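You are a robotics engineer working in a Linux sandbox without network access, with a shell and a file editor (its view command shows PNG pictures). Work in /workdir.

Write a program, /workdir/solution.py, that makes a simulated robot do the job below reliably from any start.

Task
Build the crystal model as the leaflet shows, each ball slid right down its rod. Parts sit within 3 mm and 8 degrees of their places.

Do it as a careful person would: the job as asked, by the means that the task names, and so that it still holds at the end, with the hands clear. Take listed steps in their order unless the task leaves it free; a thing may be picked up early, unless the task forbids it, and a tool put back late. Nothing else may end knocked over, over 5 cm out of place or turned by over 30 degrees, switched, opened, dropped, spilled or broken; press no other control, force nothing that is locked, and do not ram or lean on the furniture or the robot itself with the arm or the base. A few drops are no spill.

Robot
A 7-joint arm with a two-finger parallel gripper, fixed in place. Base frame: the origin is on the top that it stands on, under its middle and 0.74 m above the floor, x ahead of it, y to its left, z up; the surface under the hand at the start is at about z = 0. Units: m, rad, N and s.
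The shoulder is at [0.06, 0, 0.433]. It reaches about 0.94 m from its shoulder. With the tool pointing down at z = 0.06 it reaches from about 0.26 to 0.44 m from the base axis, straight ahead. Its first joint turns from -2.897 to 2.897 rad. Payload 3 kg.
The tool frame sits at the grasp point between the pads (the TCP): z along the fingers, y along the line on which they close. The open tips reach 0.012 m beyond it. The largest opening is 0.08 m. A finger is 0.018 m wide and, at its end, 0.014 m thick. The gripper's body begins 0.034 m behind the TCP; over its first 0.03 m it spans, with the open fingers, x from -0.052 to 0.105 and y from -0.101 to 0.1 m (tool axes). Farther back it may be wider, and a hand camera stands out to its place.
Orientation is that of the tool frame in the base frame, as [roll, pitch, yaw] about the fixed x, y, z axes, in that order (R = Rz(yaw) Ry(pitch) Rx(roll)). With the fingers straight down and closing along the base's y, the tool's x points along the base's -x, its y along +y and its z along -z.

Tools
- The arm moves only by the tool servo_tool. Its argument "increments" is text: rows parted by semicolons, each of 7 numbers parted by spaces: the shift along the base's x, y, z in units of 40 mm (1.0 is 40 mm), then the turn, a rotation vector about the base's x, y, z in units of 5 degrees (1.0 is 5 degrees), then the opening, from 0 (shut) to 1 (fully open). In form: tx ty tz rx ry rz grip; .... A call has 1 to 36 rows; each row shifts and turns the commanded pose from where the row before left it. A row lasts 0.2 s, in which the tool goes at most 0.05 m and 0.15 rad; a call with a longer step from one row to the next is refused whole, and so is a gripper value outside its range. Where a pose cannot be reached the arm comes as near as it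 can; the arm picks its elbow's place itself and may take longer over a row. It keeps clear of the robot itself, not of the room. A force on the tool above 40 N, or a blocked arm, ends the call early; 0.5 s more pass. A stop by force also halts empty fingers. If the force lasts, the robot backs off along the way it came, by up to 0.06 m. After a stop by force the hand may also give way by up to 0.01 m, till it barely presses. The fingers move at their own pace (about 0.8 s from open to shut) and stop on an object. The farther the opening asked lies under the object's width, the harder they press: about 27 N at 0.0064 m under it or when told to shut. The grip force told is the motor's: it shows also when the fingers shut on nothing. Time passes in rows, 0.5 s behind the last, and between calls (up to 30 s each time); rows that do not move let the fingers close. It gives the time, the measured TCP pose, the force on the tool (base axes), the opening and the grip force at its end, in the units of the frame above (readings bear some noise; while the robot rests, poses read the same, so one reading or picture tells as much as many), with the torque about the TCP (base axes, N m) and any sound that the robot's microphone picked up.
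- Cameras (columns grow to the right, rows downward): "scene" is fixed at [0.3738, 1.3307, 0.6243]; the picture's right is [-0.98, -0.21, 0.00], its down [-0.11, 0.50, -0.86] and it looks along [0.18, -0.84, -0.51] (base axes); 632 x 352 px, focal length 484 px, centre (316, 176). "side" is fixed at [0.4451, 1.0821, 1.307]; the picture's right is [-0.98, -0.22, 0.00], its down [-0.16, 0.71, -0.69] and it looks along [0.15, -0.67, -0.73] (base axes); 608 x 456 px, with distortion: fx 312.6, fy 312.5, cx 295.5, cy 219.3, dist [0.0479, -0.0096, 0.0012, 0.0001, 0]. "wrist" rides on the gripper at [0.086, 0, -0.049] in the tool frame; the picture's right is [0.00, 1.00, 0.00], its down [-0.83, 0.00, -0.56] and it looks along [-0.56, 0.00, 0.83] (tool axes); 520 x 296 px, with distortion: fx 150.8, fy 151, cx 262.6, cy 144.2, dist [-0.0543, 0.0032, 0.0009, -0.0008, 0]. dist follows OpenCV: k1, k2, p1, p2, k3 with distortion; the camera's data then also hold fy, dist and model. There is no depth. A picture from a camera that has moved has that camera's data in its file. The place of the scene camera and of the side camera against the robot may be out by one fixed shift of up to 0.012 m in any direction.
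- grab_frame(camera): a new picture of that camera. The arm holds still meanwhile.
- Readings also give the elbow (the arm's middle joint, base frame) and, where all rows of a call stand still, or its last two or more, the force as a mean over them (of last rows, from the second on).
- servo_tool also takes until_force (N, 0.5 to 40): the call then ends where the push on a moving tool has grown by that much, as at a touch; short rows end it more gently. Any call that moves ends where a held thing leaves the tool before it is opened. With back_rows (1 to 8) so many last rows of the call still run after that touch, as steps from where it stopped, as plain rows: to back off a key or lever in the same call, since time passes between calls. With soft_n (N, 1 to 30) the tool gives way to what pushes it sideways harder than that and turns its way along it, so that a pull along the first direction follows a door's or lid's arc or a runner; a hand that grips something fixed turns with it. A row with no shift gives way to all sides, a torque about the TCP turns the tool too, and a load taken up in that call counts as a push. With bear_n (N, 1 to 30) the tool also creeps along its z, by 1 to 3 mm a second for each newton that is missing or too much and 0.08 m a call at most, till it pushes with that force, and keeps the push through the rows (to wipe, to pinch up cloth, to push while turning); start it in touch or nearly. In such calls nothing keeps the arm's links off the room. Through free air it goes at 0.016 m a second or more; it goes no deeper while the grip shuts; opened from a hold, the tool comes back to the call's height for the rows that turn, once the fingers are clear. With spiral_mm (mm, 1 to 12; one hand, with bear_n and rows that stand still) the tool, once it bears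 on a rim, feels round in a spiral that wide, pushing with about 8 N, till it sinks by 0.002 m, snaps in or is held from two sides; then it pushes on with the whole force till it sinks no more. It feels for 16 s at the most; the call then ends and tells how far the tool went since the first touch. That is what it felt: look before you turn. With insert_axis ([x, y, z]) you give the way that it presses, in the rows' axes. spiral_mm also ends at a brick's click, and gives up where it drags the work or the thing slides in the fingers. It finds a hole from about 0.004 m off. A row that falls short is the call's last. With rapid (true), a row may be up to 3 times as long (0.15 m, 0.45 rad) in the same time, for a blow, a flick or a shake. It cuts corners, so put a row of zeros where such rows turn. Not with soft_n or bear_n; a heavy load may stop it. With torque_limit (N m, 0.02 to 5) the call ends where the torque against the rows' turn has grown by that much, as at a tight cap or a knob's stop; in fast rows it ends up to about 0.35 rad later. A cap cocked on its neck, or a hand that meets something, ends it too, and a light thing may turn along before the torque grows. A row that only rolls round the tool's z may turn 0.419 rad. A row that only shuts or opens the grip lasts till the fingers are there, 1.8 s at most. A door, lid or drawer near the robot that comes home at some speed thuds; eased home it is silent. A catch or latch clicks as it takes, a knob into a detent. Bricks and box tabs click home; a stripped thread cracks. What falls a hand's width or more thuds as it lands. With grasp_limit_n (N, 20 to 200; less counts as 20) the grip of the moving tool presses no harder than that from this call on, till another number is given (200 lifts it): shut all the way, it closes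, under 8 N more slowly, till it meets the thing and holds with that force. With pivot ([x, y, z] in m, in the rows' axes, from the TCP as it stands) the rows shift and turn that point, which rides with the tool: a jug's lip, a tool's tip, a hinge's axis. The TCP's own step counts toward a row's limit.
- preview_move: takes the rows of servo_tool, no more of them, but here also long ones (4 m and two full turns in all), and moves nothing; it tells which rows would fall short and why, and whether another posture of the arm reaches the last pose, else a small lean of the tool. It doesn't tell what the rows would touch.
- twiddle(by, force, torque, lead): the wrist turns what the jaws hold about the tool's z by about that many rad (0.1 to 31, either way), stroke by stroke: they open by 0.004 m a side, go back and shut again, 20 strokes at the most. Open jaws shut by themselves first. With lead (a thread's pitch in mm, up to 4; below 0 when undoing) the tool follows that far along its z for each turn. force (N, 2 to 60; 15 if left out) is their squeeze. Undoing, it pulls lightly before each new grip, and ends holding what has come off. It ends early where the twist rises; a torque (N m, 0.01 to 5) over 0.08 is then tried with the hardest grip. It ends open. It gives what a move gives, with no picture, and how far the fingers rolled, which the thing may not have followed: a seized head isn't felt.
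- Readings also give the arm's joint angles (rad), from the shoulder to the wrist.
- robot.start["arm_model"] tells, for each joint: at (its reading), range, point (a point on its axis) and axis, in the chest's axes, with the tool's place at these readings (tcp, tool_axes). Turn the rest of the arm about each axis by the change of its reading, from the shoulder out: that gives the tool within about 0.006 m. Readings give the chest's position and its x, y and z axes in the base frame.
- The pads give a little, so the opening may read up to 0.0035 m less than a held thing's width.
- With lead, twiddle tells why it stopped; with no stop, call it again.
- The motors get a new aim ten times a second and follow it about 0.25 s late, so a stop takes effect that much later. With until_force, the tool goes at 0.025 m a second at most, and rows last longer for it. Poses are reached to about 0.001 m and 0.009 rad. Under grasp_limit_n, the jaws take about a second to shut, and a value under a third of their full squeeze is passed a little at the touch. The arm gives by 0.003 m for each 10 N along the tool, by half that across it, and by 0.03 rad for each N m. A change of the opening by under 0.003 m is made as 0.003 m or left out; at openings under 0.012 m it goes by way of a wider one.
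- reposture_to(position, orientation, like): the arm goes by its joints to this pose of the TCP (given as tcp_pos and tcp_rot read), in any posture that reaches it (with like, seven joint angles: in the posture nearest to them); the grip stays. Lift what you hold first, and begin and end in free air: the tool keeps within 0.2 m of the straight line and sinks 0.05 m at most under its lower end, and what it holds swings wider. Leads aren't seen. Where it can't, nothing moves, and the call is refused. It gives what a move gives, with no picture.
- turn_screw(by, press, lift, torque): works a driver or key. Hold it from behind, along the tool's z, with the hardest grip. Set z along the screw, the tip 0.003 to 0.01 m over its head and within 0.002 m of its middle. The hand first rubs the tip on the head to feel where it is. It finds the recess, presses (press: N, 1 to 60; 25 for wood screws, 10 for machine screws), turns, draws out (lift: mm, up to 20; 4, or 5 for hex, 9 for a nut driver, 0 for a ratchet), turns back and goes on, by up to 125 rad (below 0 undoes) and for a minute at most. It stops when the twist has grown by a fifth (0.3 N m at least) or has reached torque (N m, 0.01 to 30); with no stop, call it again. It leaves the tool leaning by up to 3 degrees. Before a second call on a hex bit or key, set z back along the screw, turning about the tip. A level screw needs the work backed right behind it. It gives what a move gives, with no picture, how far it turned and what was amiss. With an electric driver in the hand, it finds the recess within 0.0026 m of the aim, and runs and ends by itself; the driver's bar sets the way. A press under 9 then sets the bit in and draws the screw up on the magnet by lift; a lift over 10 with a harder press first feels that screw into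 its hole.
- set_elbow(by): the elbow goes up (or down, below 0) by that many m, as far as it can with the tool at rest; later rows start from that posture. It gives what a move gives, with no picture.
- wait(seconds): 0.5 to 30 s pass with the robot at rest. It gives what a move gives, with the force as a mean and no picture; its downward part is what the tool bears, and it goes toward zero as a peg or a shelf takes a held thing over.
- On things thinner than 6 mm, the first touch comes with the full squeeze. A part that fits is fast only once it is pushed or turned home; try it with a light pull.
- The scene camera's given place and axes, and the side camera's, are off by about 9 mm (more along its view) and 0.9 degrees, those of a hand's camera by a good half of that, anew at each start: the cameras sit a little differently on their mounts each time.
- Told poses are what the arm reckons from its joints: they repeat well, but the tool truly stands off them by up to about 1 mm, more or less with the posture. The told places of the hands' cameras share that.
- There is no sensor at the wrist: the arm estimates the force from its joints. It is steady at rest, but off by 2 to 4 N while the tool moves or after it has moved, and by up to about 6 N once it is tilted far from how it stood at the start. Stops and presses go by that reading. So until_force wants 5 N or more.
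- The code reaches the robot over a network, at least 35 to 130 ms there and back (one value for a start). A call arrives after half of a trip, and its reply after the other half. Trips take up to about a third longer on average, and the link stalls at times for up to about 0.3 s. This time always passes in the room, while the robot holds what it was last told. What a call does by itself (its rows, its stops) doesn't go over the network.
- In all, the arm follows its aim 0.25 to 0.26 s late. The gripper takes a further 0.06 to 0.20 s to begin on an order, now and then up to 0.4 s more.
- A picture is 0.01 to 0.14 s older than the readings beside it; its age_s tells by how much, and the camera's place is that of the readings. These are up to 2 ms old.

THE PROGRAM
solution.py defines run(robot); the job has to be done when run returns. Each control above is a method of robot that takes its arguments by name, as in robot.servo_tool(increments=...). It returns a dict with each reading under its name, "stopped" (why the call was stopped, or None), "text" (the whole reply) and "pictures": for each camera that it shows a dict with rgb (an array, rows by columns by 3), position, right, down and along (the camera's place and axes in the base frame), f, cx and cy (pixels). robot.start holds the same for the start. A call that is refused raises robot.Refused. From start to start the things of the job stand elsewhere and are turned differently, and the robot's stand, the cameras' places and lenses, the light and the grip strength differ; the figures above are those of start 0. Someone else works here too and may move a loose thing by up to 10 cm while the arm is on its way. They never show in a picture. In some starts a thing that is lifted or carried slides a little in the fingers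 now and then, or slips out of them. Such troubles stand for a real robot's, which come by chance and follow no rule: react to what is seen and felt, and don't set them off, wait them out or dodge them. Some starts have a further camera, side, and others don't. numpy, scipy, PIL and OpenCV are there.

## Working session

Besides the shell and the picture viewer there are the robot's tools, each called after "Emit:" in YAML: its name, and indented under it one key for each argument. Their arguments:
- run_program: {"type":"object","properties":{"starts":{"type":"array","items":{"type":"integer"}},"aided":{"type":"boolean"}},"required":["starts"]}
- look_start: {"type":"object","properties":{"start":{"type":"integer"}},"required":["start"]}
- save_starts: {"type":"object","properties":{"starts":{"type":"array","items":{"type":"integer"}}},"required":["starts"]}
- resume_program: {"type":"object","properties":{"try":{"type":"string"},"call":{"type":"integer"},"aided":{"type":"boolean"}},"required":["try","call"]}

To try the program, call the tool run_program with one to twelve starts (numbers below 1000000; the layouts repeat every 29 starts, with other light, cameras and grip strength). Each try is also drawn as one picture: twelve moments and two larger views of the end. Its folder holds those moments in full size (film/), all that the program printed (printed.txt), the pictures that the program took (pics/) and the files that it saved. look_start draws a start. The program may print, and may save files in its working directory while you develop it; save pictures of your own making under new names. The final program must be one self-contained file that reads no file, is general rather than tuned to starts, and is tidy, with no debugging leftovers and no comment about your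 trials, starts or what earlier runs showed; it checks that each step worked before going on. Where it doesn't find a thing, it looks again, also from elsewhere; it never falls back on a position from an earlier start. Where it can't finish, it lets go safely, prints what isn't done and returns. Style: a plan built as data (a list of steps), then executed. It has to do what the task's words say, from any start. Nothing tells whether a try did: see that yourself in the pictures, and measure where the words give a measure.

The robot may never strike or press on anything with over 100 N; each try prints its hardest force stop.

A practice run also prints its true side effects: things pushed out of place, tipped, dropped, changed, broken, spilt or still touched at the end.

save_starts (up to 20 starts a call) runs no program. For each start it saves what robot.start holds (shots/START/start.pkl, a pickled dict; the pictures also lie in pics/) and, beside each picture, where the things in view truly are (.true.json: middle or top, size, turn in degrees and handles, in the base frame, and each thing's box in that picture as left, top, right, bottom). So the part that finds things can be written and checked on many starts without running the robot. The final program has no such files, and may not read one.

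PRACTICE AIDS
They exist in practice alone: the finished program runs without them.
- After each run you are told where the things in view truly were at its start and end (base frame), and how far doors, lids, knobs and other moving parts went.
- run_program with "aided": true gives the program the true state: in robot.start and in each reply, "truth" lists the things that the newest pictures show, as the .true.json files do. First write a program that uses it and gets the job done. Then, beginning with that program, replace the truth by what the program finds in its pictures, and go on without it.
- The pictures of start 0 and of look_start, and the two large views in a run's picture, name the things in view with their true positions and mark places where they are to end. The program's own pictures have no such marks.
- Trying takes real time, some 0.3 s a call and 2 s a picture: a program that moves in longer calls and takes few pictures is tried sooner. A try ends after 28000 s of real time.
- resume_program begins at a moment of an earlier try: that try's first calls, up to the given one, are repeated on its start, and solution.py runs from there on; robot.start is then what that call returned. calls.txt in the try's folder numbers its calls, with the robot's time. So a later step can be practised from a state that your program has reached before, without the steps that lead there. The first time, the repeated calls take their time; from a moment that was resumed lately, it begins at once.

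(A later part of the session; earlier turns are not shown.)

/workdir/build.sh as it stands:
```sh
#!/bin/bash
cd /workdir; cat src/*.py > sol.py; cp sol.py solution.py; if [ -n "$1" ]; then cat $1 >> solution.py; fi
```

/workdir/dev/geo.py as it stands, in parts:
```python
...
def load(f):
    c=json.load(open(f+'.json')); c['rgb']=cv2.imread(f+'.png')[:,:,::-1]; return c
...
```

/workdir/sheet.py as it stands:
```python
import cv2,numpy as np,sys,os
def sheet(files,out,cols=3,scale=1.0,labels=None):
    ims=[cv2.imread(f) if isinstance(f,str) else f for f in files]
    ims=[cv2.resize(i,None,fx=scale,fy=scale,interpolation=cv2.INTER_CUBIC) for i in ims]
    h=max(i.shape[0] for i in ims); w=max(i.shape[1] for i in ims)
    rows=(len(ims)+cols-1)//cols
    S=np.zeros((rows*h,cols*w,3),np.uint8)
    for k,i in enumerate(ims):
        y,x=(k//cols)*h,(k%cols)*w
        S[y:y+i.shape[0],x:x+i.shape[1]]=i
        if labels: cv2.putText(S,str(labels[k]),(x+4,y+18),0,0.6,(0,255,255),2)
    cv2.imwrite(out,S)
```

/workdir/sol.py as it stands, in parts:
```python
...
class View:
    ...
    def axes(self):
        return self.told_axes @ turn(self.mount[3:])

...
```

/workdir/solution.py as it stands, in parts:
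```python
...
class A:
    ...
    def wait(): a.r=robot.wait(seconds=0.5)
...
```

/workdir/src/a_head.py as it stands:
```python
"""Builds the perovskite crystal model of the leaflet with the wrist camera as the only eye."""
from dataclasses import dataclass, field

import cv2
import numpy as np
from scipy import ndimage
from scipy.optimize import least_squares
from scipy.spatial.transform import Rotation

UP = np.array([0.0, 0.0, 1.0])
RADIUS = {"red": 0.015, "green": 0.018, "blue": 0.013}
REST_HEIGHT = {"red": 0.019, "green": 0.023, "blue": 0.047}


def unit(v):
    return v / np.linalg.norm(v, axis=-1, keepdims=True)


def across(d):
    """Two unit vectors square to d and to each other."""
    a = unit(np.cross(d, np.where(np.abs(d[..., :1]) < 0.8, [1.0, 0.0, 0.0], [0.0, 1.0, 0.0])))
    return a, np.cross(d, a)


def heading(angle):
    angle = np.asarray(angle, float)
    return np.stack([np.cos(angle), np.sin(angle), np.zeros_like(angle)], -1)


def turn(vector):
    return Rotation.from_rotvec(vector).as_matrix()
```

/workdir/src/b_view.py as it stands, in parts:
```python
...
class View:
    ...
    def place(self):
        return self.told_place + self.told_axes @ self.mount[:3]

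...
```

View /workdir/pics/a.png

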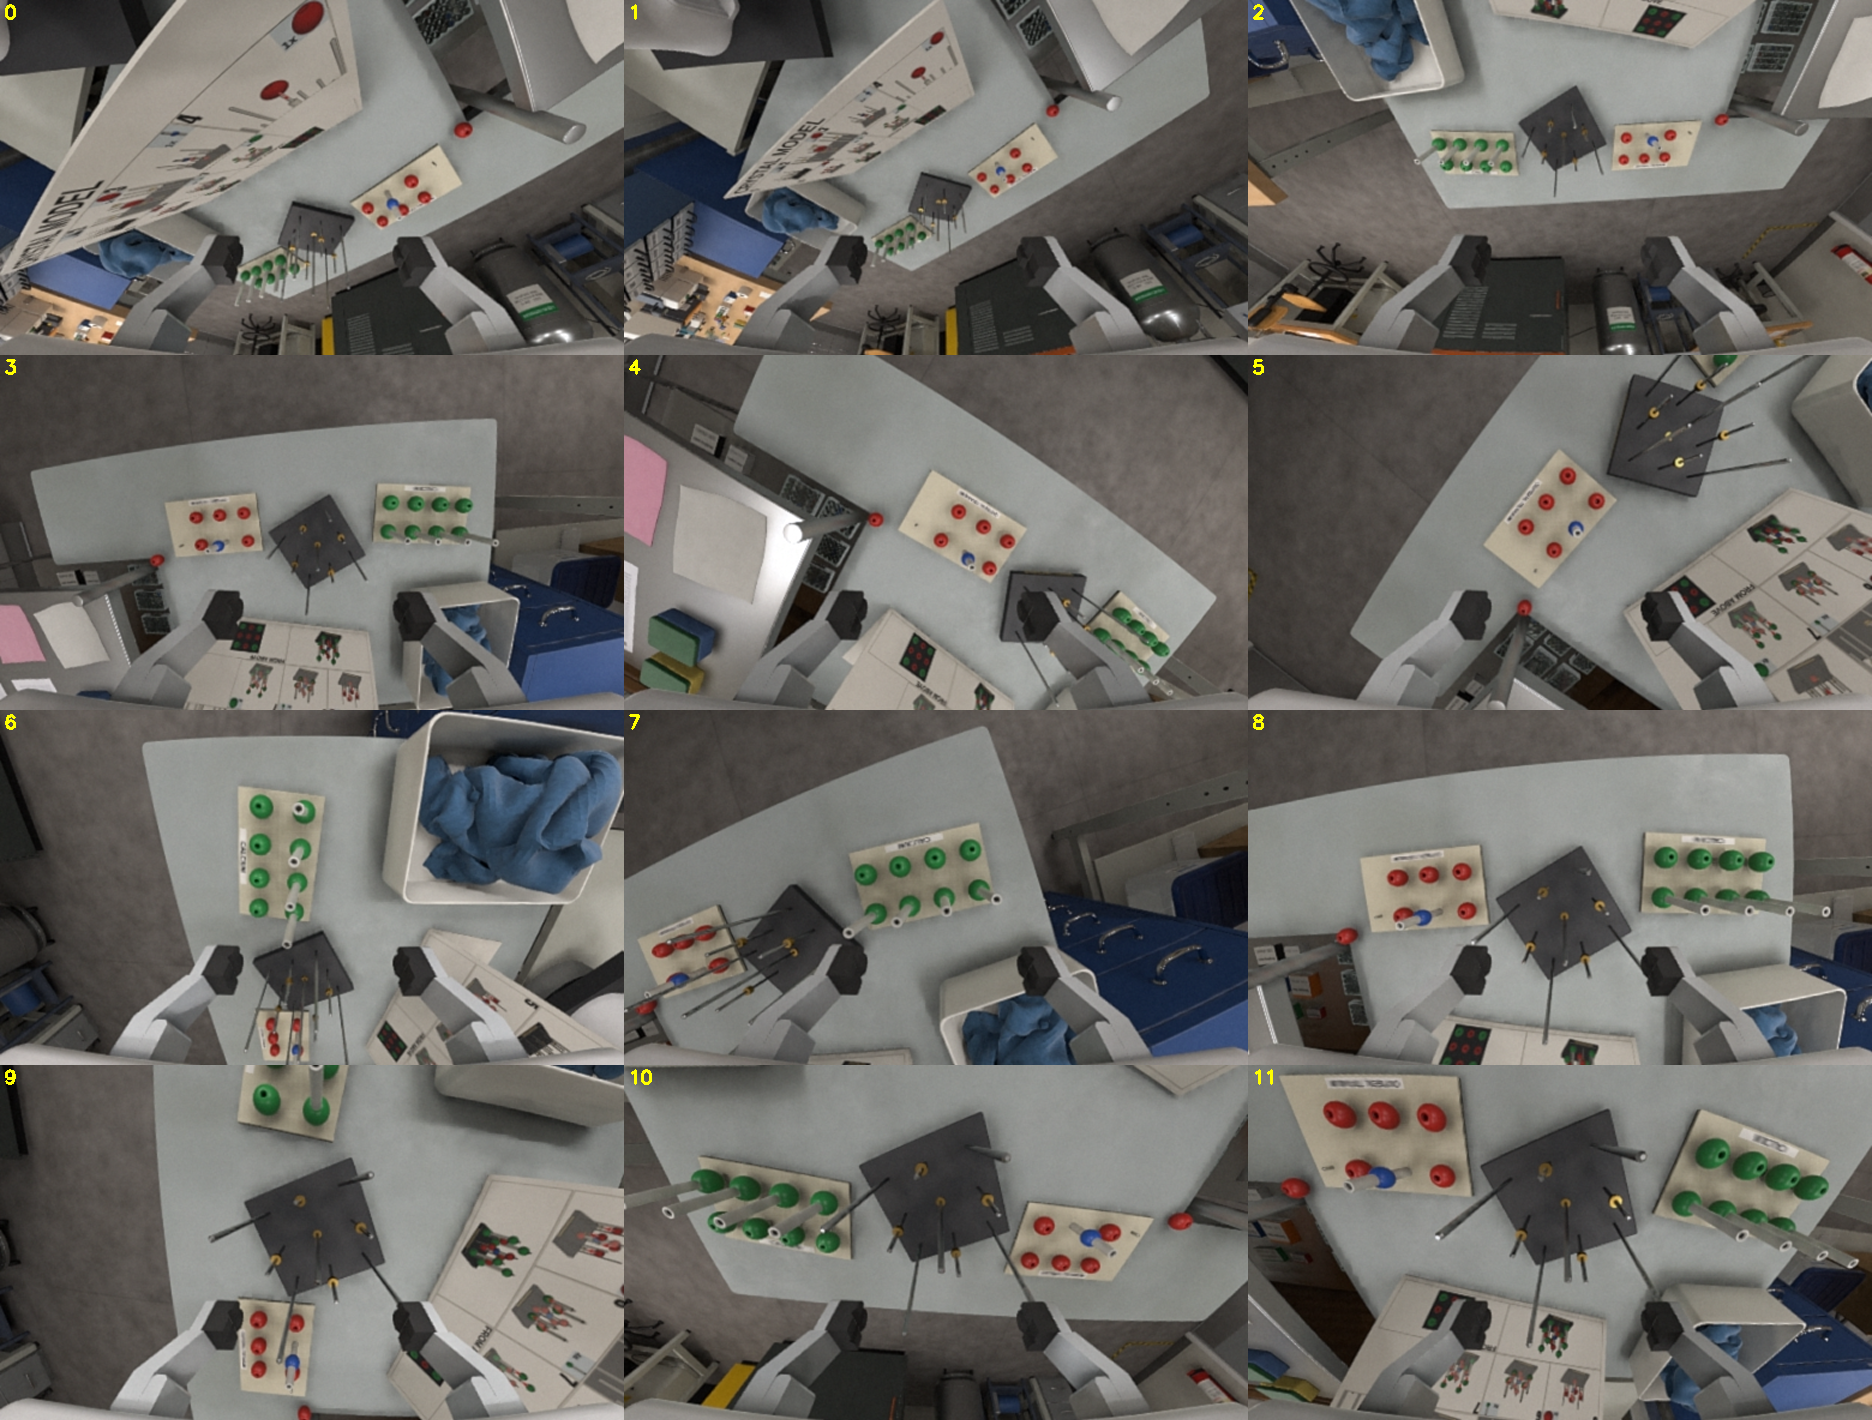

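View /workdir/pics/lay.png

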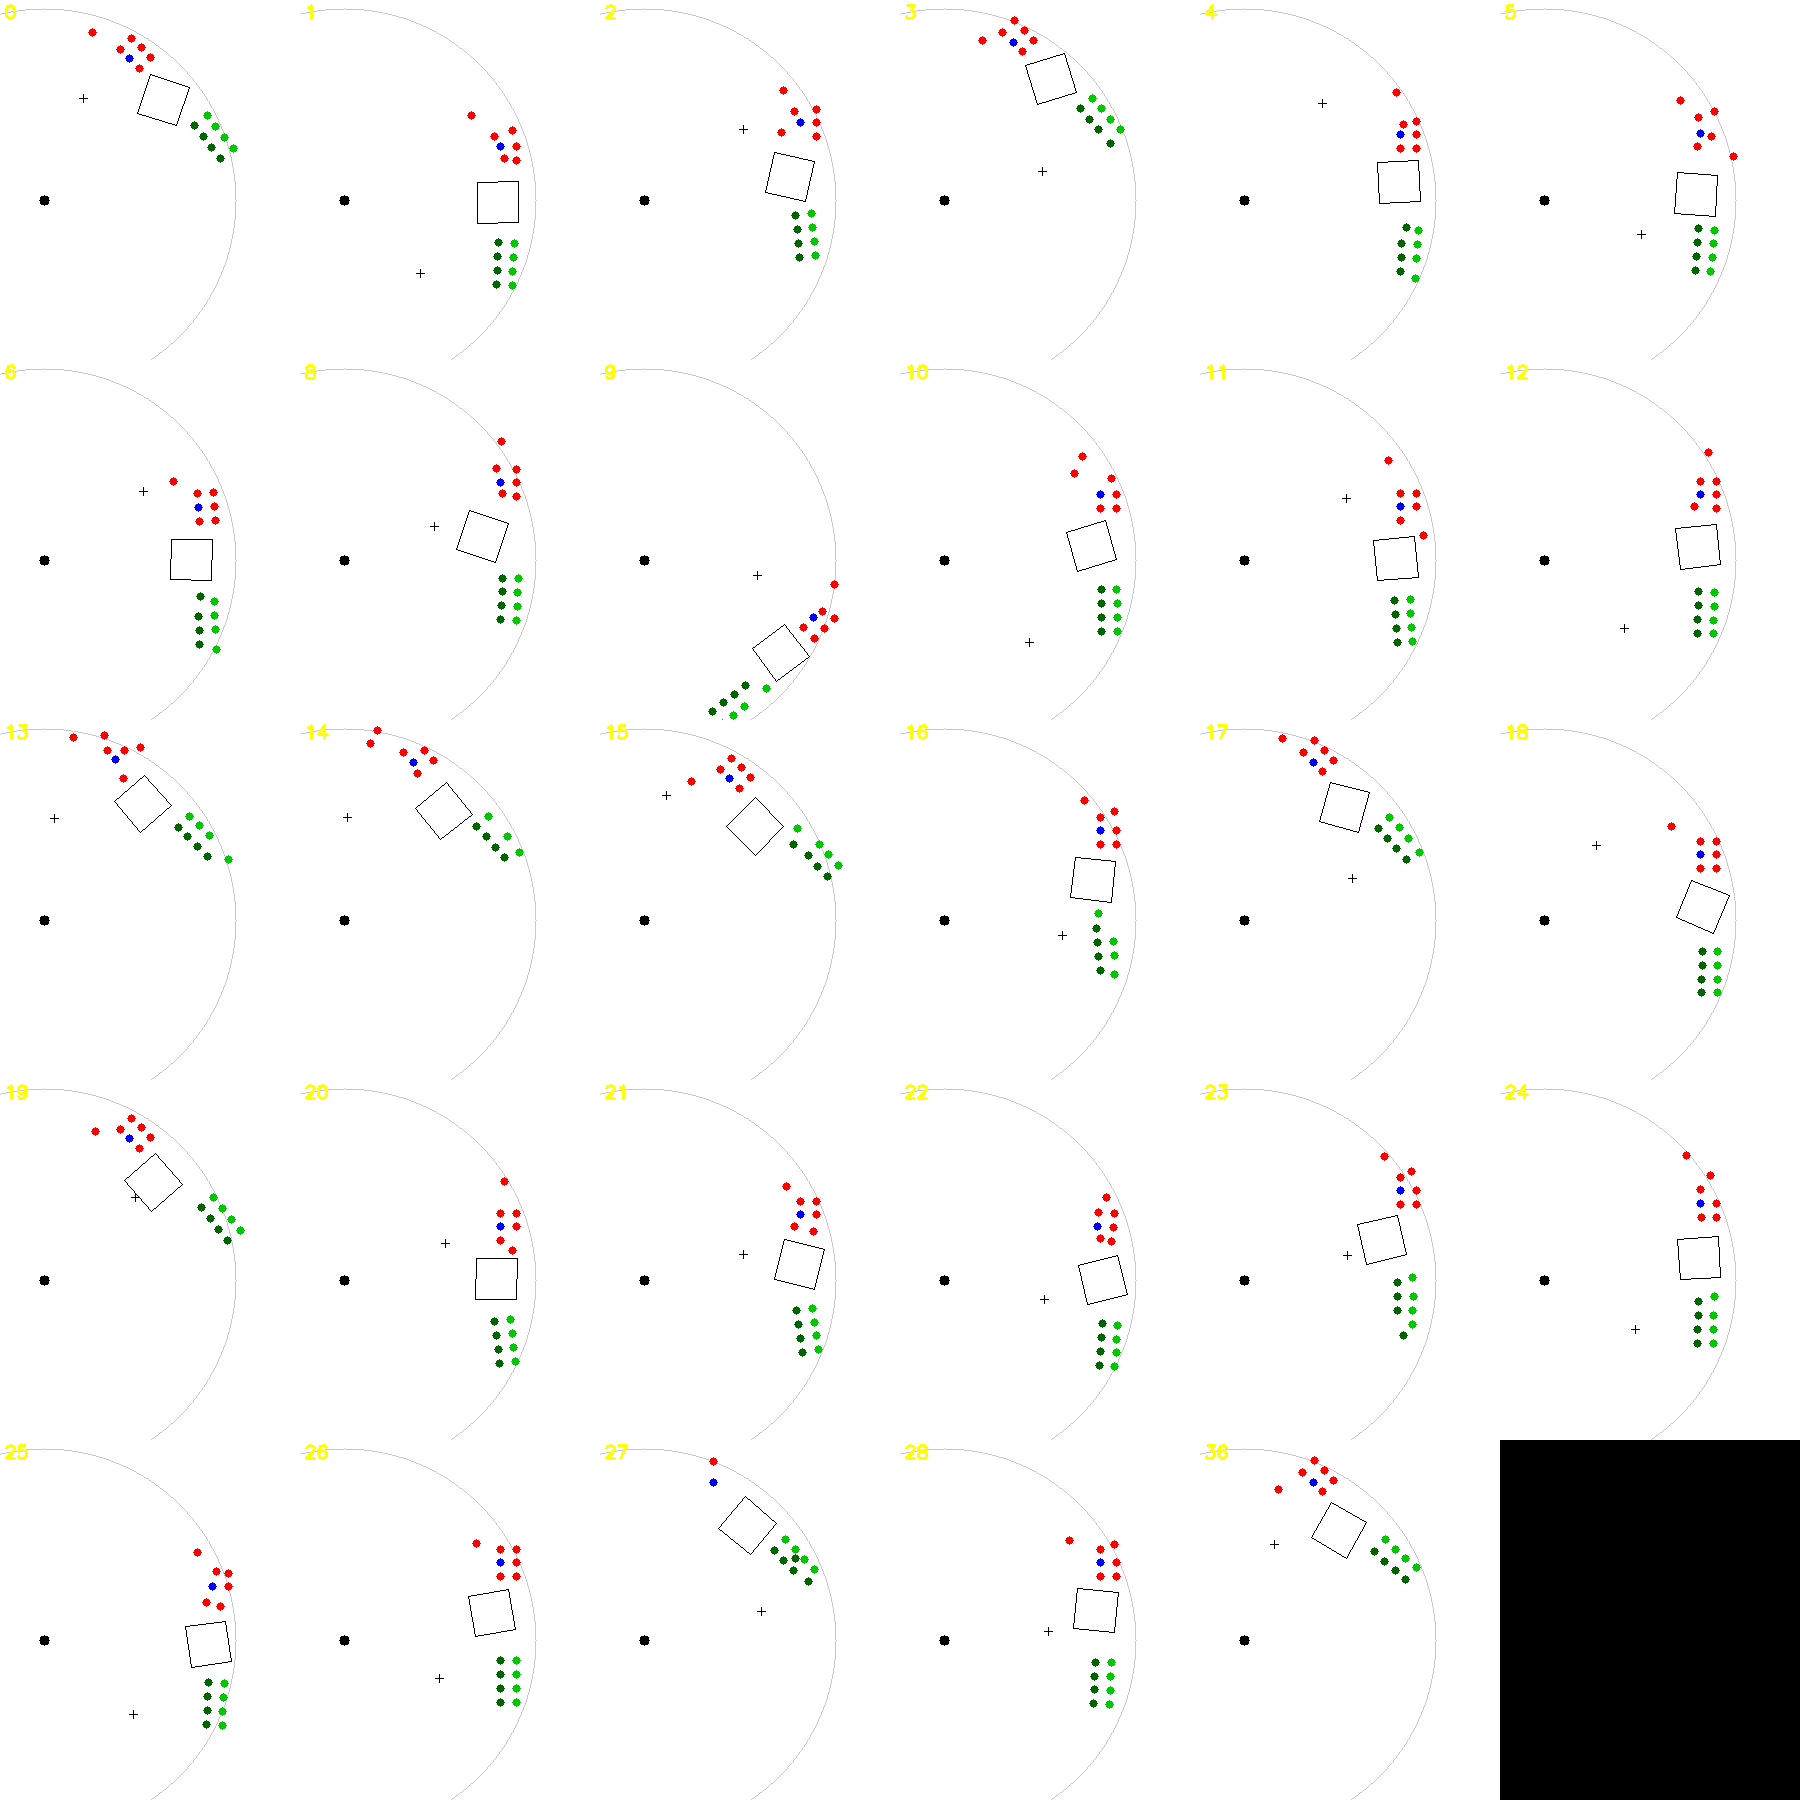

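```bash
cd /workdir; ls runs/006_start0/pics/*.png | head -30 | tr '\n' ' '; python - <<'E'
import pickle,cv2,numpy as np
from sheet import sheet
L=pickle.load(open('runs/006_start0/log.pkl','rb'))
print(len(L))
ims=[L[i]['r']['pictures']['wrist']['rgb'][:,:,::-1][:260,110:410].copy() for i in (0,2,4,5)]
sheet(ims,'pics/a.png',cols=2,scale=3)
s=pickle.load(open('shots/0/start.pkl','rb'));print(s['arm_model']);print(s.keys())
import glob
for f in sorted(glob.glob('shots/*/start.pkl'))[:29:4]:
    s=pickle.load(open(f,'rb'));m=s['arm_model'];print(s['chest position'],s['chest axes'][0],[j['point'] for j in m['joints']][:2] if 'joints' in m else '')
E
```

```text
runs/006_start0/pics/000_scene.png runs/006_start0/pics/000_side.png runs/006_start0/pics/000_wrist.png runs/006_start0/pics/030_wrist.png runs/006_start0/pics/033_wrist.png runs/006_start0/pics/035_wrist.png runs/006_start0/pics/039_wrist.png runs/006_start0/pics/045_wrist.png runs/006_start0/pics/050_wrist.png runs/006_start0/pics/057_wrist.png runs/006_start0/pics/066_wrist.png runs/006_start0/pics/074_wrist.png runs/006_start0/pics/082_wrist.png runs/006_start0/pics/090_wrist.png runs/006_start0/pics/098_wrist.png runs/006_start0/pics/106_wrist.png runs/006_start0/pics/114_wrist.png runs/006_start0/pics/122_wrist.png runs/006_start0/pics/130_wrist.png runs/006_start0/pics/134_wrist.png runs/006_start0/pics/136_wrist.png 18
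{'at': [1.1582, -0.05568, 0.03944, 2.54486, 0.00401, 0.64961, 1.19503], 'range': [[-2.86234, 2.86234], [-1.72788, 1.72788], [-2.86234, 2.86234], [0.10472, 3.03687], [-2.86234, 2.86234], [-0.57596, 3.12414], [-3.64774, 2.07694]], 'point': [[0.06, 0.0, 0.0], [0.06, 0.0, 0.0], [0.053, -0.0161, 0.3155], [0.083, 0.0606, 0.3201], [0.1924, 0.3385, 0.0651], [0.1924, 0.3385, 0.0651], [0.2248, 0.4206, -0.0417]], 'axis': [[0.0, 0.0, 1.0], [-0.9161, 0.401, 0.0], [-0.0223, -0.0509, 0.9985], [-0.9312, 0.3646, -0.0022], [0.223, 0.5646, -0.7947], [-0.93, 0.3676, 0.0003], [0.0008, 0.0027, -1.0]], 'slides': [False, False, False, False, False, False, False], 'tcp': [0.2249, 0.4209, -0.1417], 'tool_axes': [[-1.0, 0.0007, -0.0008], [0.0007, 1.0, 0.0027], [0.0008, 0.0027, -1.0]]}
dict_keys(['stopped', 'text', 'time_s', 'tcp_pos', 'tcp_rot', 'contact_force', 'moment', 'gripper_width', 'gripper_force', 'joint angles', 'elbow', 'chest position', 'chest axes', 'pictures', 'arm_model'])
[-0.0001, 0.0, 0.433] [1.0, 0.0, 0.0] 
[0.0001, 0.0, 0.4327] [1.0, -0.0002, 0.0] 
[-0.0001, -0.0001, 0.4332] [1.0, -0.0002, 0.0] 
[-0.0001, 0.0, 0.4329] [1.0, 0.0, 0.0] 
[0.0001, -0.0001, 0.4329] [1.0, -0.0002, 0.0] 
[-0.0001, -0.0, 0.433] [1.0, 0.0004, 0.0] 
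[-0.0001, 0.0001, 0.4332] [1.0, -0.0002, 0.0] 
[-0.0, 0.0, 0.4329] [1.0, 0.0002, 0.0] 
```

View /workdir/pics/a.png

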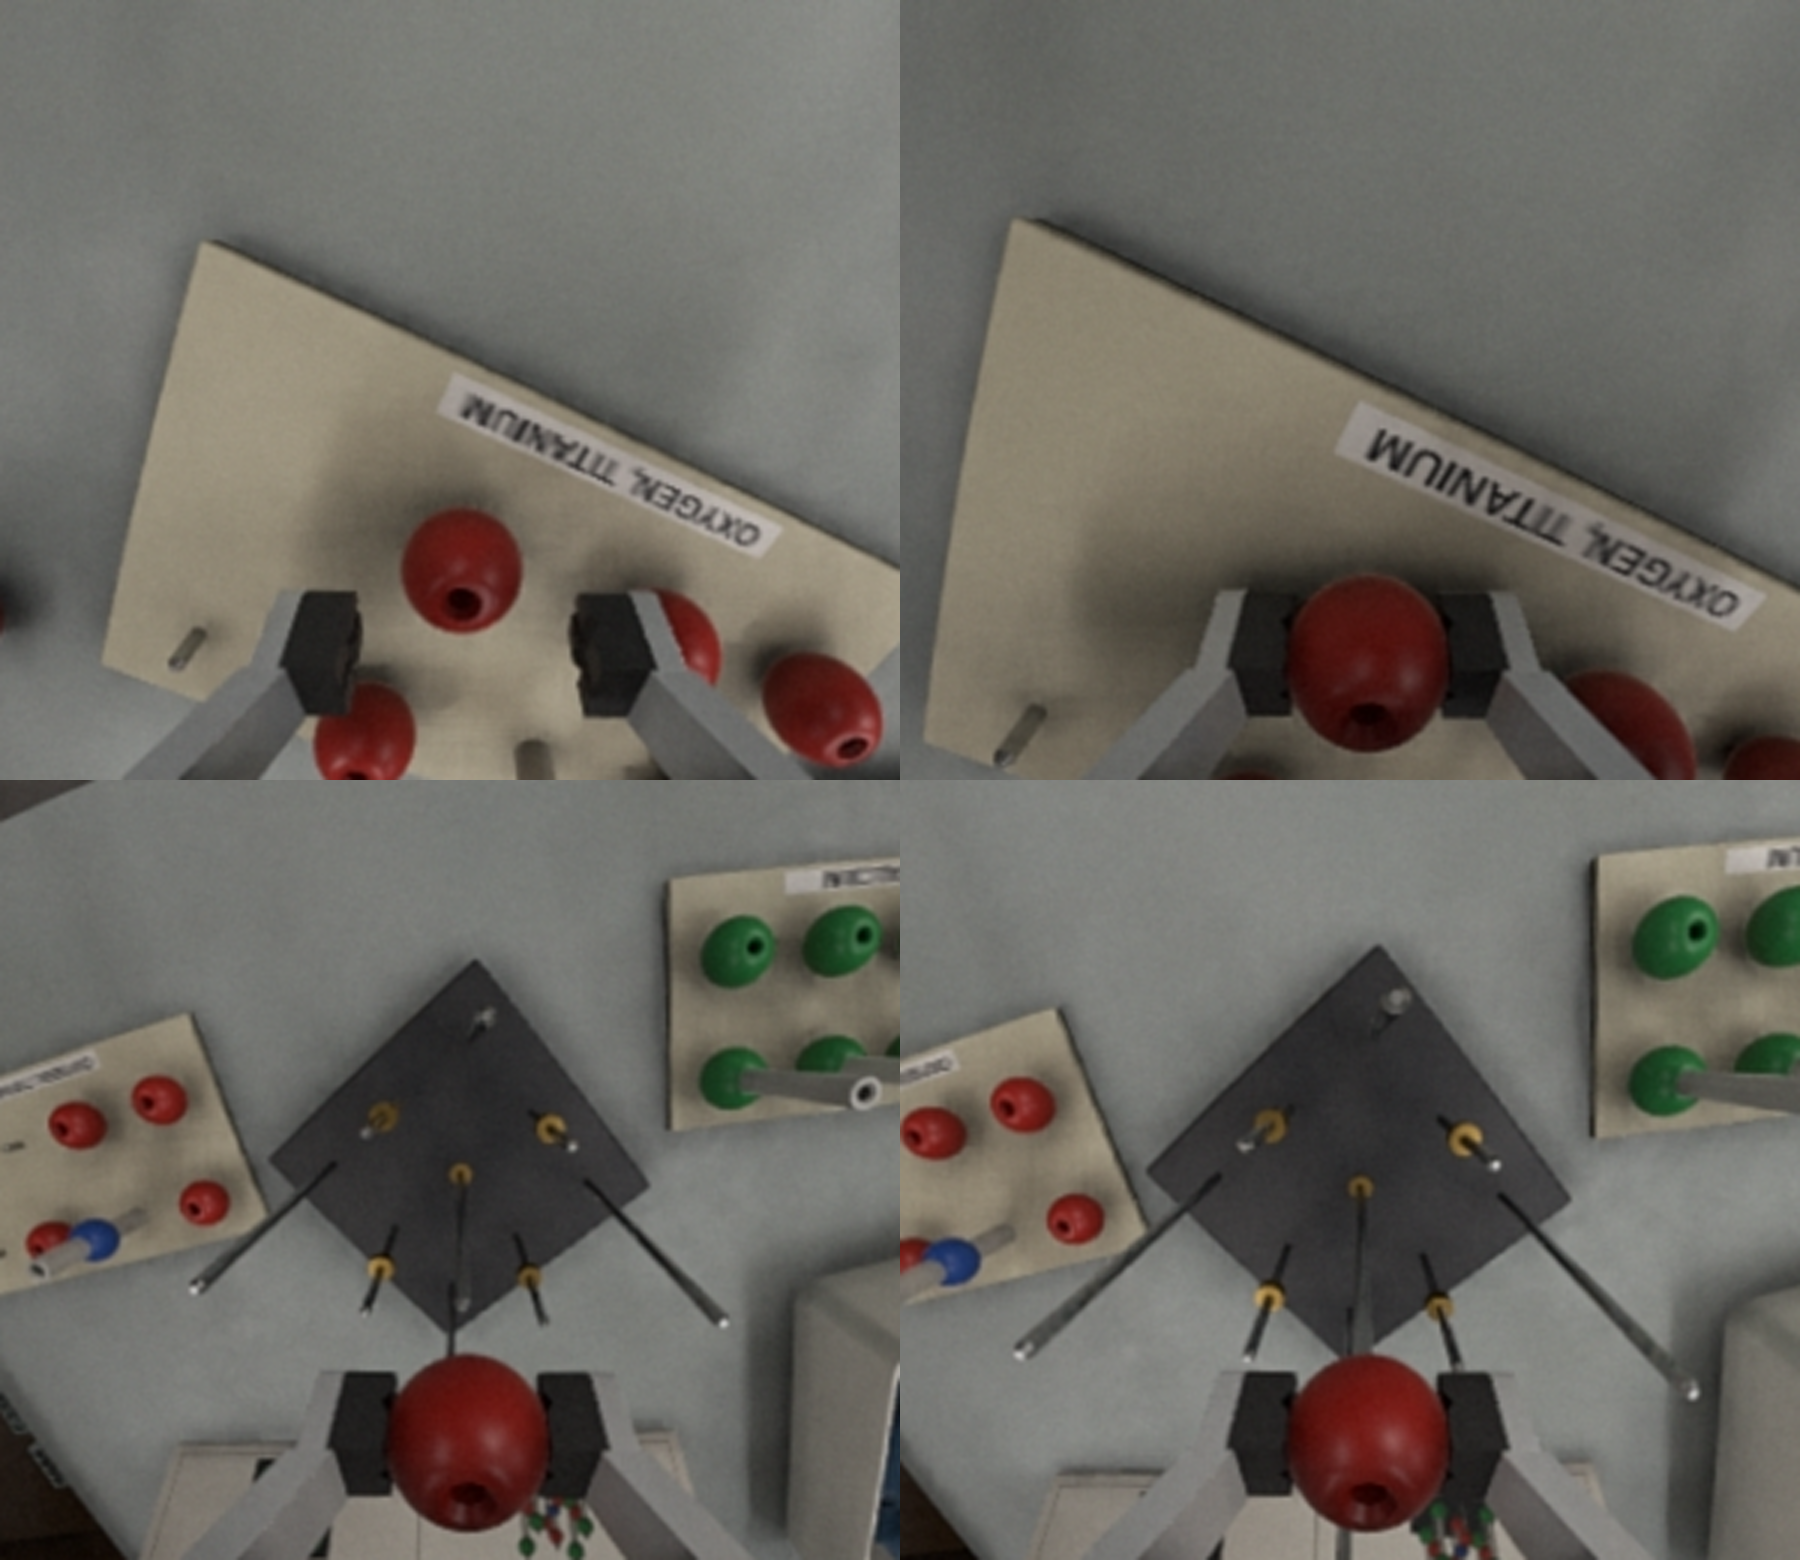

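```bash
cd /workdir; cat > src/c_kin.py <<'E'


# ---------------------------------------------------------------- the arm's geometry

SHOULDER = np.array([0.06, 0.0, 0.433])
UPPER_ARM, FOREARM, WRIST_OFFSET, HAND_LENGTH = 0.3266, 0.3928, 0.088, 0.2068
UPPER_ARM_BEND, FOREARM_BEND = 0.2554, 0.2116
ROLL_RANGE = (-3.45, 1.9)


def tool_axes(yaw, tilt):
    """Tool frames with the camera's side toward `yaw` and the fingers leaning that way by `tilt`."""
    yaw, tilt = np.broadcast_arrays(yaw, tilt)
    level, sin, cos = heading(yaw), np.sin(tilt)[..., None], np.cos(tilt)[..., None]
    x, z = level * cos + UP * sin, level * sin - UP * cos
    return np.stack([x, np.cross(z, x), z], -1)


def bearing(point):
    return np.arctan2(point[..., 1] - SHOULDER[1], point[..., 0] - SHOULDER[0])


def reach_of(point):
    return np.linalg.norm((point - SHOULDER)[..., :2], axis=-1)


@dataclass
class Posture:
    """The elbow-up postures for tool poses; `ease` is below zero where a joint runs out."""
    joints: np.ndarray
    elbow: np.ndarray
    wrist: np.ndarray
    ease: np.ndarray


def posture_for(place, axes):
    x, z = axes[..., 0], axes[..., 2]
    flange = place - HAND_LENGTH * z
    out = unit(np.cross(np.cross(UP, heading(bearing(flange))), -z))
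    for _ in range(8):
        wrist = flange - WRIST_OFFSET * out
        swing, span = bearing(wrist), np.linalg.norm(wrist - SHOULDER, axis=-1)
        held = np.minimum(span, UPPER_ARM + FOREARM - 1e-6)
        line = np.arctan2(reach_of(wrist), wrist[..., 2] - SHOULDER[2])
        upper = line - np.arccos(np.clip((UPPER_ARM ** 2 + held ** 2 - FOREARM ** 2) / (2 * UPPER_ARM * held), -1, 1))
        lower = line + np.arccos(np.clip((FOREARM ** 2 + held ** 2 - UPPER_ARM ** 2) / (2 * FOREARM * held), -1, 1))
        lower = lower + FOREARM_BEND
        along = heading(swing) * np.sin(lower)[..., None] + UP * np.cos(lower)[..., None]
        out = unit(out + 2 * unit(along - dot(along, z)[..., None] * z + 1e-9))
    hinge, level = np.cross(out, z), np.cross(UP, heading(swing))
    twist = np.arctan2(dot(np.cross(level, hinge), along), dot(level, hinge))
    bend = np.arccos(np.clip(dot(along, z), -1, 1))
    roll = np.arctan2(dot(np.cross(-out, x), z), dot(-out, x))
    roll = np.where(roll > 2.35, roll - 2 * np.pi, roll)
    joints = np.stack([swing, upper - UPPER_ARM_BEND, 0 * swing, lower - upper + UPPER_ARM_BEND, twist, bend, roll], -1)
    elbow = SHOULDER + UPPER_ARM * (heading(swing) * np.sin(upper)[..., None] + UP * np.cos(upper)[..., None])
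    ease = np.min([(0.712 - span) / 0.03, (bend - 0.12) / 0.2, (1.7 - np.abs(twist)) / 0.4,
                   (roll - ROLL_RANGE[0]) / 0.1, (ROLL_RANGE[1] - roll) / 0.1], axis=0)
    return Posture(joints, elbow, wrist, ease)
E
python - <<'E'
import re
s=open('/workdir/src/a_head.py').read()
s=s.replace('''def across(d):''','''def dot(a, b):
    return (a * b).sum(-1)


def across(d):''')
open('/workdir/src/a_head.py','w').write(s)
E
./build.sh; cat > dev/t_kin.py <<'E'
import sys,pickle;sys.path.insert(0,'.')
from sol import *
np.set_printoptions(precision=4,suppress=True,linewidth=160)
m=pickle.load(open('shots/0/start.pkl','rb'))['arm_model']
def fk(q):
    R=np.eye(3);t=np.zeros(3)
    for k in range(7):
        Q=turn(np.array(m['axis'][k])*(q[k]-m['at'][k]));p=np.array(m['point'][k])
        t=t+R@(p-Q@p);R=R@Q
    return R@m['tcp']+t+[0,0,0.433],R@np.array(m['tool_axes']).T
if __name__=='__main__':
  for r,z,yaw,tilt in [(0.7,0.02,0,0),(0.77,0.02,-90,0),(0.82,0.02,0,25),(0.84,0.02,-40,35),(0.84,0.02,0,35),(0.65,0.2,180,10),(0.65,0.03,-90,55),(0.65,0.03,-90,-22),(0.65,0.03,0,55),(0.65,0.03,180,55),(0.6,0.2,90,20),(0.82,0.25,0,25),(0.77,0.25,0,0)]:
    p=SHOULDER*[1,1,0]+heading(0.3)*r+UP*z;R=tool_axes(0.3+np.radians(yaw),np.radians(tilt))
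    P=posture_for(p,R);p2,R2=fk(P.joints)
    print(r,z,yaw,tilt,P.joints,'ease %.2f'%P.ease,(p2-p).round(3),Rotation.from_matrix(R2@R.T).as_rotvec().round(2),P.wrist[2].round(3),reach_of(P.wrist).round(3))
E
python dev/t_kin.py
```

```text
0.7 0.02 0 0 [ 0.3     1.1366  0.      1.3837 -0.      0.6212 -3.1416] ease 2.21 [-0. -0. -0.] [ 0. -0. -0.] 0.227 0.612
0.77 0.02 -90 0 [ 0.3     1.4568  0.      0.7456 -0.      0.9392 -1.5708] ease -0.02 [-0.  0. -0.] [ 0. -0. -0.] 0.227 0.682
0.82 0.02 0 25 [ 0.3     1.4685  0.      0.8868 -0.      0.3499 -3.1416] ease 0.28 [ 0. -0. -0.] [ 0. -0. -0.] 0.17 0.653
0.84 0.02 -40 35 [ 0.3405  1.6796  0.      0.4703 -0.7054  0.6381 -1.9008] ease -0.48 [-0.006 -0.002  0.002] [ 0. -0. -0.] 0.173 0.678
0.84 0.02 0 35 [ 0.3     1.5918  0.      0.7395 -0.      0.1994 -3.1416] ease -0.03 [ 0. -0. -0.] [ 0. -0. -0.] 0.139 0.649
0.65 0.2 180 10 [ 0.3     0.6888  0.      1.6445 -0.      0.9829  0.    ] ease 3.75 [-0.  0. -0.] [ 0. -0. -0.] 0.419 0.599
0.65 0.03 -90 55 [ 0.5129  1.1881  0.      1.3461 -1.0405  1.1894 -0.6448] ease 1.65 [-0. -0. -0.] [0. 0. 0.] 0.206 0.611
0.65 0.03 -90 -22 [ 0.2458  1.0163  0.      1.5923  0.6534  0.6628 -2.1722] ease 2.62 [-0.  0. -0.] [-0. -0. -0.] 0.24 0.578
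0.65 0.03 0 55 [ 0.3     0.9701  0.      1.777  -3.1416  0.5655 -0.    ] ease -3.60 [ 0. -0. -0.] [-0.  0. -0.] 0.221 0.531
0.65 0.03 180 55 [0.3    1.583  0.     0.4703 0.     2.0482 0.    ] ease -2.86 [-0.072 -0.022  0.021] [ 0. -0.  0.] 0.221 0.769
0.6 0.2 90 20 [0.2376 0.5157 0.     1.9867 0.5337 0.7356 1.0915] ease 2.92 [-0.  0. -0.] [-0. -0. -0.] 0.408 0.523
0.82 0.25 0 25 [ 0.3     0.8903  0.      1.3325 -0.      0.4824 -3.1416] ease 1.81 [ 0. -0. -0.] [ 0. -0. -0.] 0.4 0.653
0.77 0.25 0 0 [ 0.3     0.9262  0.      1.1139 -0.      1.1014 -3.1416] ease 0.99 [-0. -0. -0.] [ 0. -0. -0.] 0.457 0.682
```

```bash
cd /workdir; cat > src/d_arm.py <<'E'


# ---------------------------------------------------------------- moving

FULL_OPENING = 0.08


class Arm:
    """Moves the tool and keeps the newest readings. `aim` is the pose that the motors were last told."""

    def __init__(self, robot):
        self.robot = robot
        self.opening = FULL_OPENING
        self.read(robot.start)
        self.aim = self.place, self.axes

    def read(self, reply):
        self.reply = reply
        self.place = np.array(reply["tcp_pos"], float)
        self.axes = Rotation.from_euler("xyz", reply["tcp_rot"]).as_matrix()
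        self.force = np.array(reply["contact_force"], float)
        self.width = float(reply["gripper_width"])
        if reply["stopped"]:
            self.aim = self.place, self.axes
        return not reply["stopped"]

    def rows(self, steps, **limits):
        grip = self.opening / FULL_OPENING
        rows = [" ".join(f"{v:.5f}" for v in (*shift / 0.04, *np.degrees(spin) / 5, grip)) for shift, spin in steps]
        return all(self.read(self.robot.servo_tool(increments=";".join(rows[k:k + 36]), **limits))
                   for k in range(0, len(rows), 36))

    def line(self, place, axes=None, speed=0.15, rest=0, **limits):
        """Goes straight to a pose; False where a force stopped it."""
        axes = self.aim[1] if axes is None else axes
        shift, spin = place - self.aim[0], Rotation.from_matrix(axes @ self.aim[1].T).as_rotvec()
        count = int(max(1, np.ceil(np.linalg.norm(shift) / (0.2 * speed)), np.ceil(np.linalg.norm(spin) / 0.1)))
        self.aim = place, axes
        return self.rows([(shift / count, spin / count)] * count + [(np.zeros(3), np.zeros(3))] * rest, **limits)

    def swing(self, place, axes):
        """Goes by the joints to a pose, elbow up. Only for high places in free air."""
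        self.aim = place, axes
        return self.read(self.robot.reposture_to(
            position=place.tolist(), orientation=Rotation.from_matrix(axes).as_euler("xyz").tolist(),
            like=posture_for(place, axes).joints.tolist()))

    def grip(self, opening):
        self.opening = min(opening, FULL_OPENING)
        return self.rows([(np.zeros(3), np.zeros(3))])

    def rest(self, seconds=0.5):
        return self.read(self.robot.wait(seconds=seconds))
E
cat > dev/p_move.py <<'E'

import time
np.set_printoptions(precision=2,suppress=True,linewidth=160)
def run(robot):
    a=Arm(robot)
    def st(tag,p,R):
        print(tag,(a.place-p)*1000,np.degrees(Rotation.from_matrix(a.axes@R.T).as_rotvec()),'q3 %.2f'%a.reply['joint angles'][2],'F',a.force,'t %.1f'%a.reply['time_s'],a.reply['stopped'] or '')
    a.line(a.place*[1,1,0]+0.42*UP)
    az=0.7
    for r,yaw,tilt in [(0.55,180,0),(0.66,0,15),(0.7,-90,10),(0.62,-45,0),(0.72,100,10),(0.8,-10,25)]:
        p=SHOULDER*[1,1,0]+heading(az)*r+UP*(0.42 if r<0.6 else 0.36);R=tool_axes(az+np.radians(yaw),np.radians(tilt))
        a.swing(p,R);st('swing',p,R);print('   dq',np.array(a.reply['joint angles'])-posture_for(p,R).joints)
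        a.rest();st(' rest',p,R)
        if r<0.6: continue
        p=p-0.07*UP;a.line(p,R,rest=2);st(' down70',p,R)
        p=p-0.02*UP;a.line(p,R,rest=2,speed=0.05);st(' down20',p,R)
        p=p+[0.001,-0.0005,-0.01];a.line(p,R,rest=2,speed=0.03);st(' down10+',p,R)
        p=p-0.006*UP;a.line(p,R,rest=2,speed=0.015,until_force=6);st(' down6',p,R)
        p=p-0.012*UP;a.line(p,R,rest=0,speed=0.015,until_force=6);st(' down12',p,R)
        p=p+0.11*UP;a.line(p,R);st(' up',p,R)
E
./build.sh dev/p_move.py
```

```text
(no output)
```

Emit:
run_program:
  starts: [0]

```text
start 0: the program ran to its end; ended at 78 s after 43 calls; force stops 0; side effects: none; picture: runs/007_start0/film.png
truly, at the start (base frame, m): crystal model base middle [0.557, 0.416, 0.088], turned 162.0 degrees; long-stemmed green ball middle [0.795, 0.175, 0.063], turned 129.0 degrees; plain green ball middle [0.846, 0.216, 0.025], turned 129.0 degrees; long-stemmed green ball middle [0.758, 0.22, 0.063], turned 129.0 degrees; plain green ball middle [0.81, 0.262, 0.025], turned 129.0 degrees; long-stemmed green ball middle [0.722, 0.266, 0.063], turned 129.0 degrees; plain green ball middle [0.774, 0.307, 0.025], turned 129.0 degrees; long-stemmed green ball middle [0.686, 0.311, 0.063], turned 129.0 degrees; plain green ball middle [0.738, 0.352, 0.025], turned 129.0 degrees; red ball middle [0.457, 0.547, 0.021], turned 135.0 degrees; red ball middle [0.375, 0.629, 0.021], turned 135.0 degrees; red ball middle [0.259, 0.7, 0.013], turned 29.0 degrees; red ball middle [0.504, 0.593, 0.021], turned 135.0 degrees; red ball middle [0.463, 0.634, 0.021], turned 135.0 degrees; red ball middle [0.422, 0.675, 0.021], turned 135.0 degrees; two-stemmed blue ball middle [0.416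, 0.588, 0.05], turned 135.0 degrees
truly, at the end (base frame, m): crystal model base middle [0.557, 0.416, 0.088], turned 162.0 degrees; long-stemmed green ball middle [0.795, 0.175, 0.063], turned 129.0 degrees; plain green ball middle [0.846, 0.216, 0.025], turned 129.0 degrees; long-stemmed green ball middle [0.758, 0.22, 0.063], turned 129.0 degrees; plain green ball middle [0.81, 0.262, 0.025], turned 129.0 degrees; long-stemmed green ball middle [0.722, 0.266, 0.063], turned 129.0 degrees; plain green ball middle [0.774, 0.307, 0.025], turned 129.0 degrees; long-stemmed green ball middle [0.686, 0.311, 0.063], turned 129.0 degrees; plain green ball middle [0.738, 0.352, 0.025], turned 129.0 degrees; red ball middle [0.457, 0.547, 0.021], turned 135.0 degrees; red ball middle [0.375, 0.629, 0.021], turned 135.0 degrees; red ball middle [0.259, 0.7, 0.013], turned 29.0 degrees; red ball middle [0.504, 0.593, 0.021], turned 135.0 degrees; red ball middle [0.463, 0.634, 0.021], turned 135.0 degrees; red ball middle [0.422, 0.675, 0.021], turned 135.0 degrees; two-stemmed blue ball middle [0.416, 0.588, 0.05], turned 135.0 degrees
 -0.05 -0.2 ] [-0.12  0.01 -0.03] q3 -0.00 F [ 1.7 -0.3 -0.3] t 27.5 
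 down10+ [ 0.01 -0.25 -0.2 ] [-0.12  0.01 -0.03] q3 -0.00 F [ 3.  -1.3 -0.2] t 28.9 
 down6 [ 0.01 -0.15  0.  ] [-0.12  0.01 -0.03] q3 -0.00 F [ 2.5 -1.9 -0.5] t 30.5 
 down12 [ 0.21 -0.15 -0.2 ] [-0.12  0.01 -0.03] q3 -0.00 F [ 1.6 -0.8  0.3] t 32.1 
 up [-0.59  0.05 -0.2 ] [-0.03  0.09 -0.03] q3 0.02 F [ 2.1  0.1 -0.7] t 33.5 
swing [-0.   -0.31  0.2 ] [-0.1  -0.11 -0.03] q3 0.06 F [ 0.8  0.  -1.2] t 35.5 
   dq [-0.06 -0.    0.06  0.   -0.02  0.    0.01]
 rest [-0.3   0.39 -0.4 ] [-0.1  -0.11 -0.03] q3 0.06 F [ 0.8 -0.1 -1.2] t 36.6 
 down70 [-0.5  -0.01 -0.1 ] [-0.1  -0.11 -0.03] q3 0.07 F [ 1.6 -0.3  0.6] t 38.2 
 down20 [ 0.3  -0.51  0.1 ] [-0.1  -0.11 -0.03] q3 0.03 F [ 0.5 -1.4  0. ] t 39.8 
 down10+ [-0.3   0.49 -0.2 ] [-0.1  -0.11 -0.03] q3 0.03 F [ 1.3 -0.9  0.1] t 41.1 
 down6 [-0.3   0.29 -0.4 ] [-0.1  -0.11 -0.03] q3 0.03 F [ 1.3 -1.  -0.5] t 42.7 
 down12 [ 0.1  -0.11 -0.2 ] [-0.1  -0.11 -0.03] q3 0.03 F [ 3.1  0.  -0.8] t 44.3 
 up [-0.2  -0.11 -0.1 ] [-0.1  -0.11 -0.03] q3 0.06 F [ 1.7 -0.5 -2.1] t 45.7 
swing [ 0.11 -0.04  0.3 ] [ 0.15  0.13 -0.02] q3 -0.04 F [ 1.2 -1.1 -0.2] t 51.4 
   dq [ 0.02  0.   -0.04 -0.    0.03  0.01 -0.01]
 rest [ 0.11 -0.14  0.2 ] [0.11 0.17 0.1 ] q3 -0.04 F [ 1.1 -1.  -0.2] t 52.5 
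 down70 [-0.39 -0.04  0.4 ] [0.11 0.17 0.1 ] q3 -0.03 F [ 1.6 -1.5  0.3] t 54.0 
 down20 [-0.19 -0.54  0.1 ] [0.11 0.17 0.1 ] q3 -0.02 F [ 1.6 -1.5  0.2] t 55.6 
 down10+ [-0.09  0.36 -0.2 ] [0.11 0.17 0.1 ] q3 -0.02 F [ 0.6 -2.4 -0.3] t 57.0 
 down6 [0.31 0.06 0.2 ] [0.11 0.17 0.1 ] q3 -0.02 F [ 0.2 -1.7  0. ] t 58.6 
 down12 [ 0.41 -0.24 -0.1 ] [ 0.15  0.13 -0.02] q3 -0.02 F [ 0.8 -2.4 -0.9] t 60.2 
 up [-0.09  0.26 -0.1 ] [0.15 0.13 0.09] q3 -0.03 F [ 0.8 -1.3 -0.1] t 61.7 
swing [0.23 0.53 0.4 ] [ 0.07 -0.07 -0.3 ] q3 0.01 F [ 2.3 -1.9 -0.6] t 68.0 
   dq [-0.01  0.    0.01 -0.   -0.02  0.    0.01]
 rest [ 0.43 -0.17  0.  ] [ 0.07 -0.07  0.22] q3 0.02 F [ 2.7 -1.3 -0.2] t 69.1 
 down70 [ 0.03 -0.57 -0.3 ] [ 0.07 -0.07  0.22] q3 -0.02 F [ 1.7 -1.6  0.2] t 70.7 
 down20 [ 0.03 -0.47  0.2 ] [ 0.07 -0.07  0.22] q3 -0.02 F [ 0.5 -2.4 -2.7] t 72.3 
 down10+ [0.33 0.03 0.3 ] [ 0.07 -0.07  0.22] q3 -0.01 F [ 0.  -2.9 -1.2] t 73.7 
 down6 [ 0.13  0.23 -0.3 ] [ 0.07 -0.07  0.22] q3 -0.01 F [ 1.4 -2.3 -0.9] t 75.3 
 down12 [0.13 0.73 0.  ] [ 0.07 -0.07  0.22] q3 -0.01 F [ 1.8 -1.  -0.6] t 76.8 
 up [-0.27 -0.27  0.  ] [0.01 0.03 0.21] q3 -0.01 F [ 3.  -1.6 -1.4] t 78.4
```

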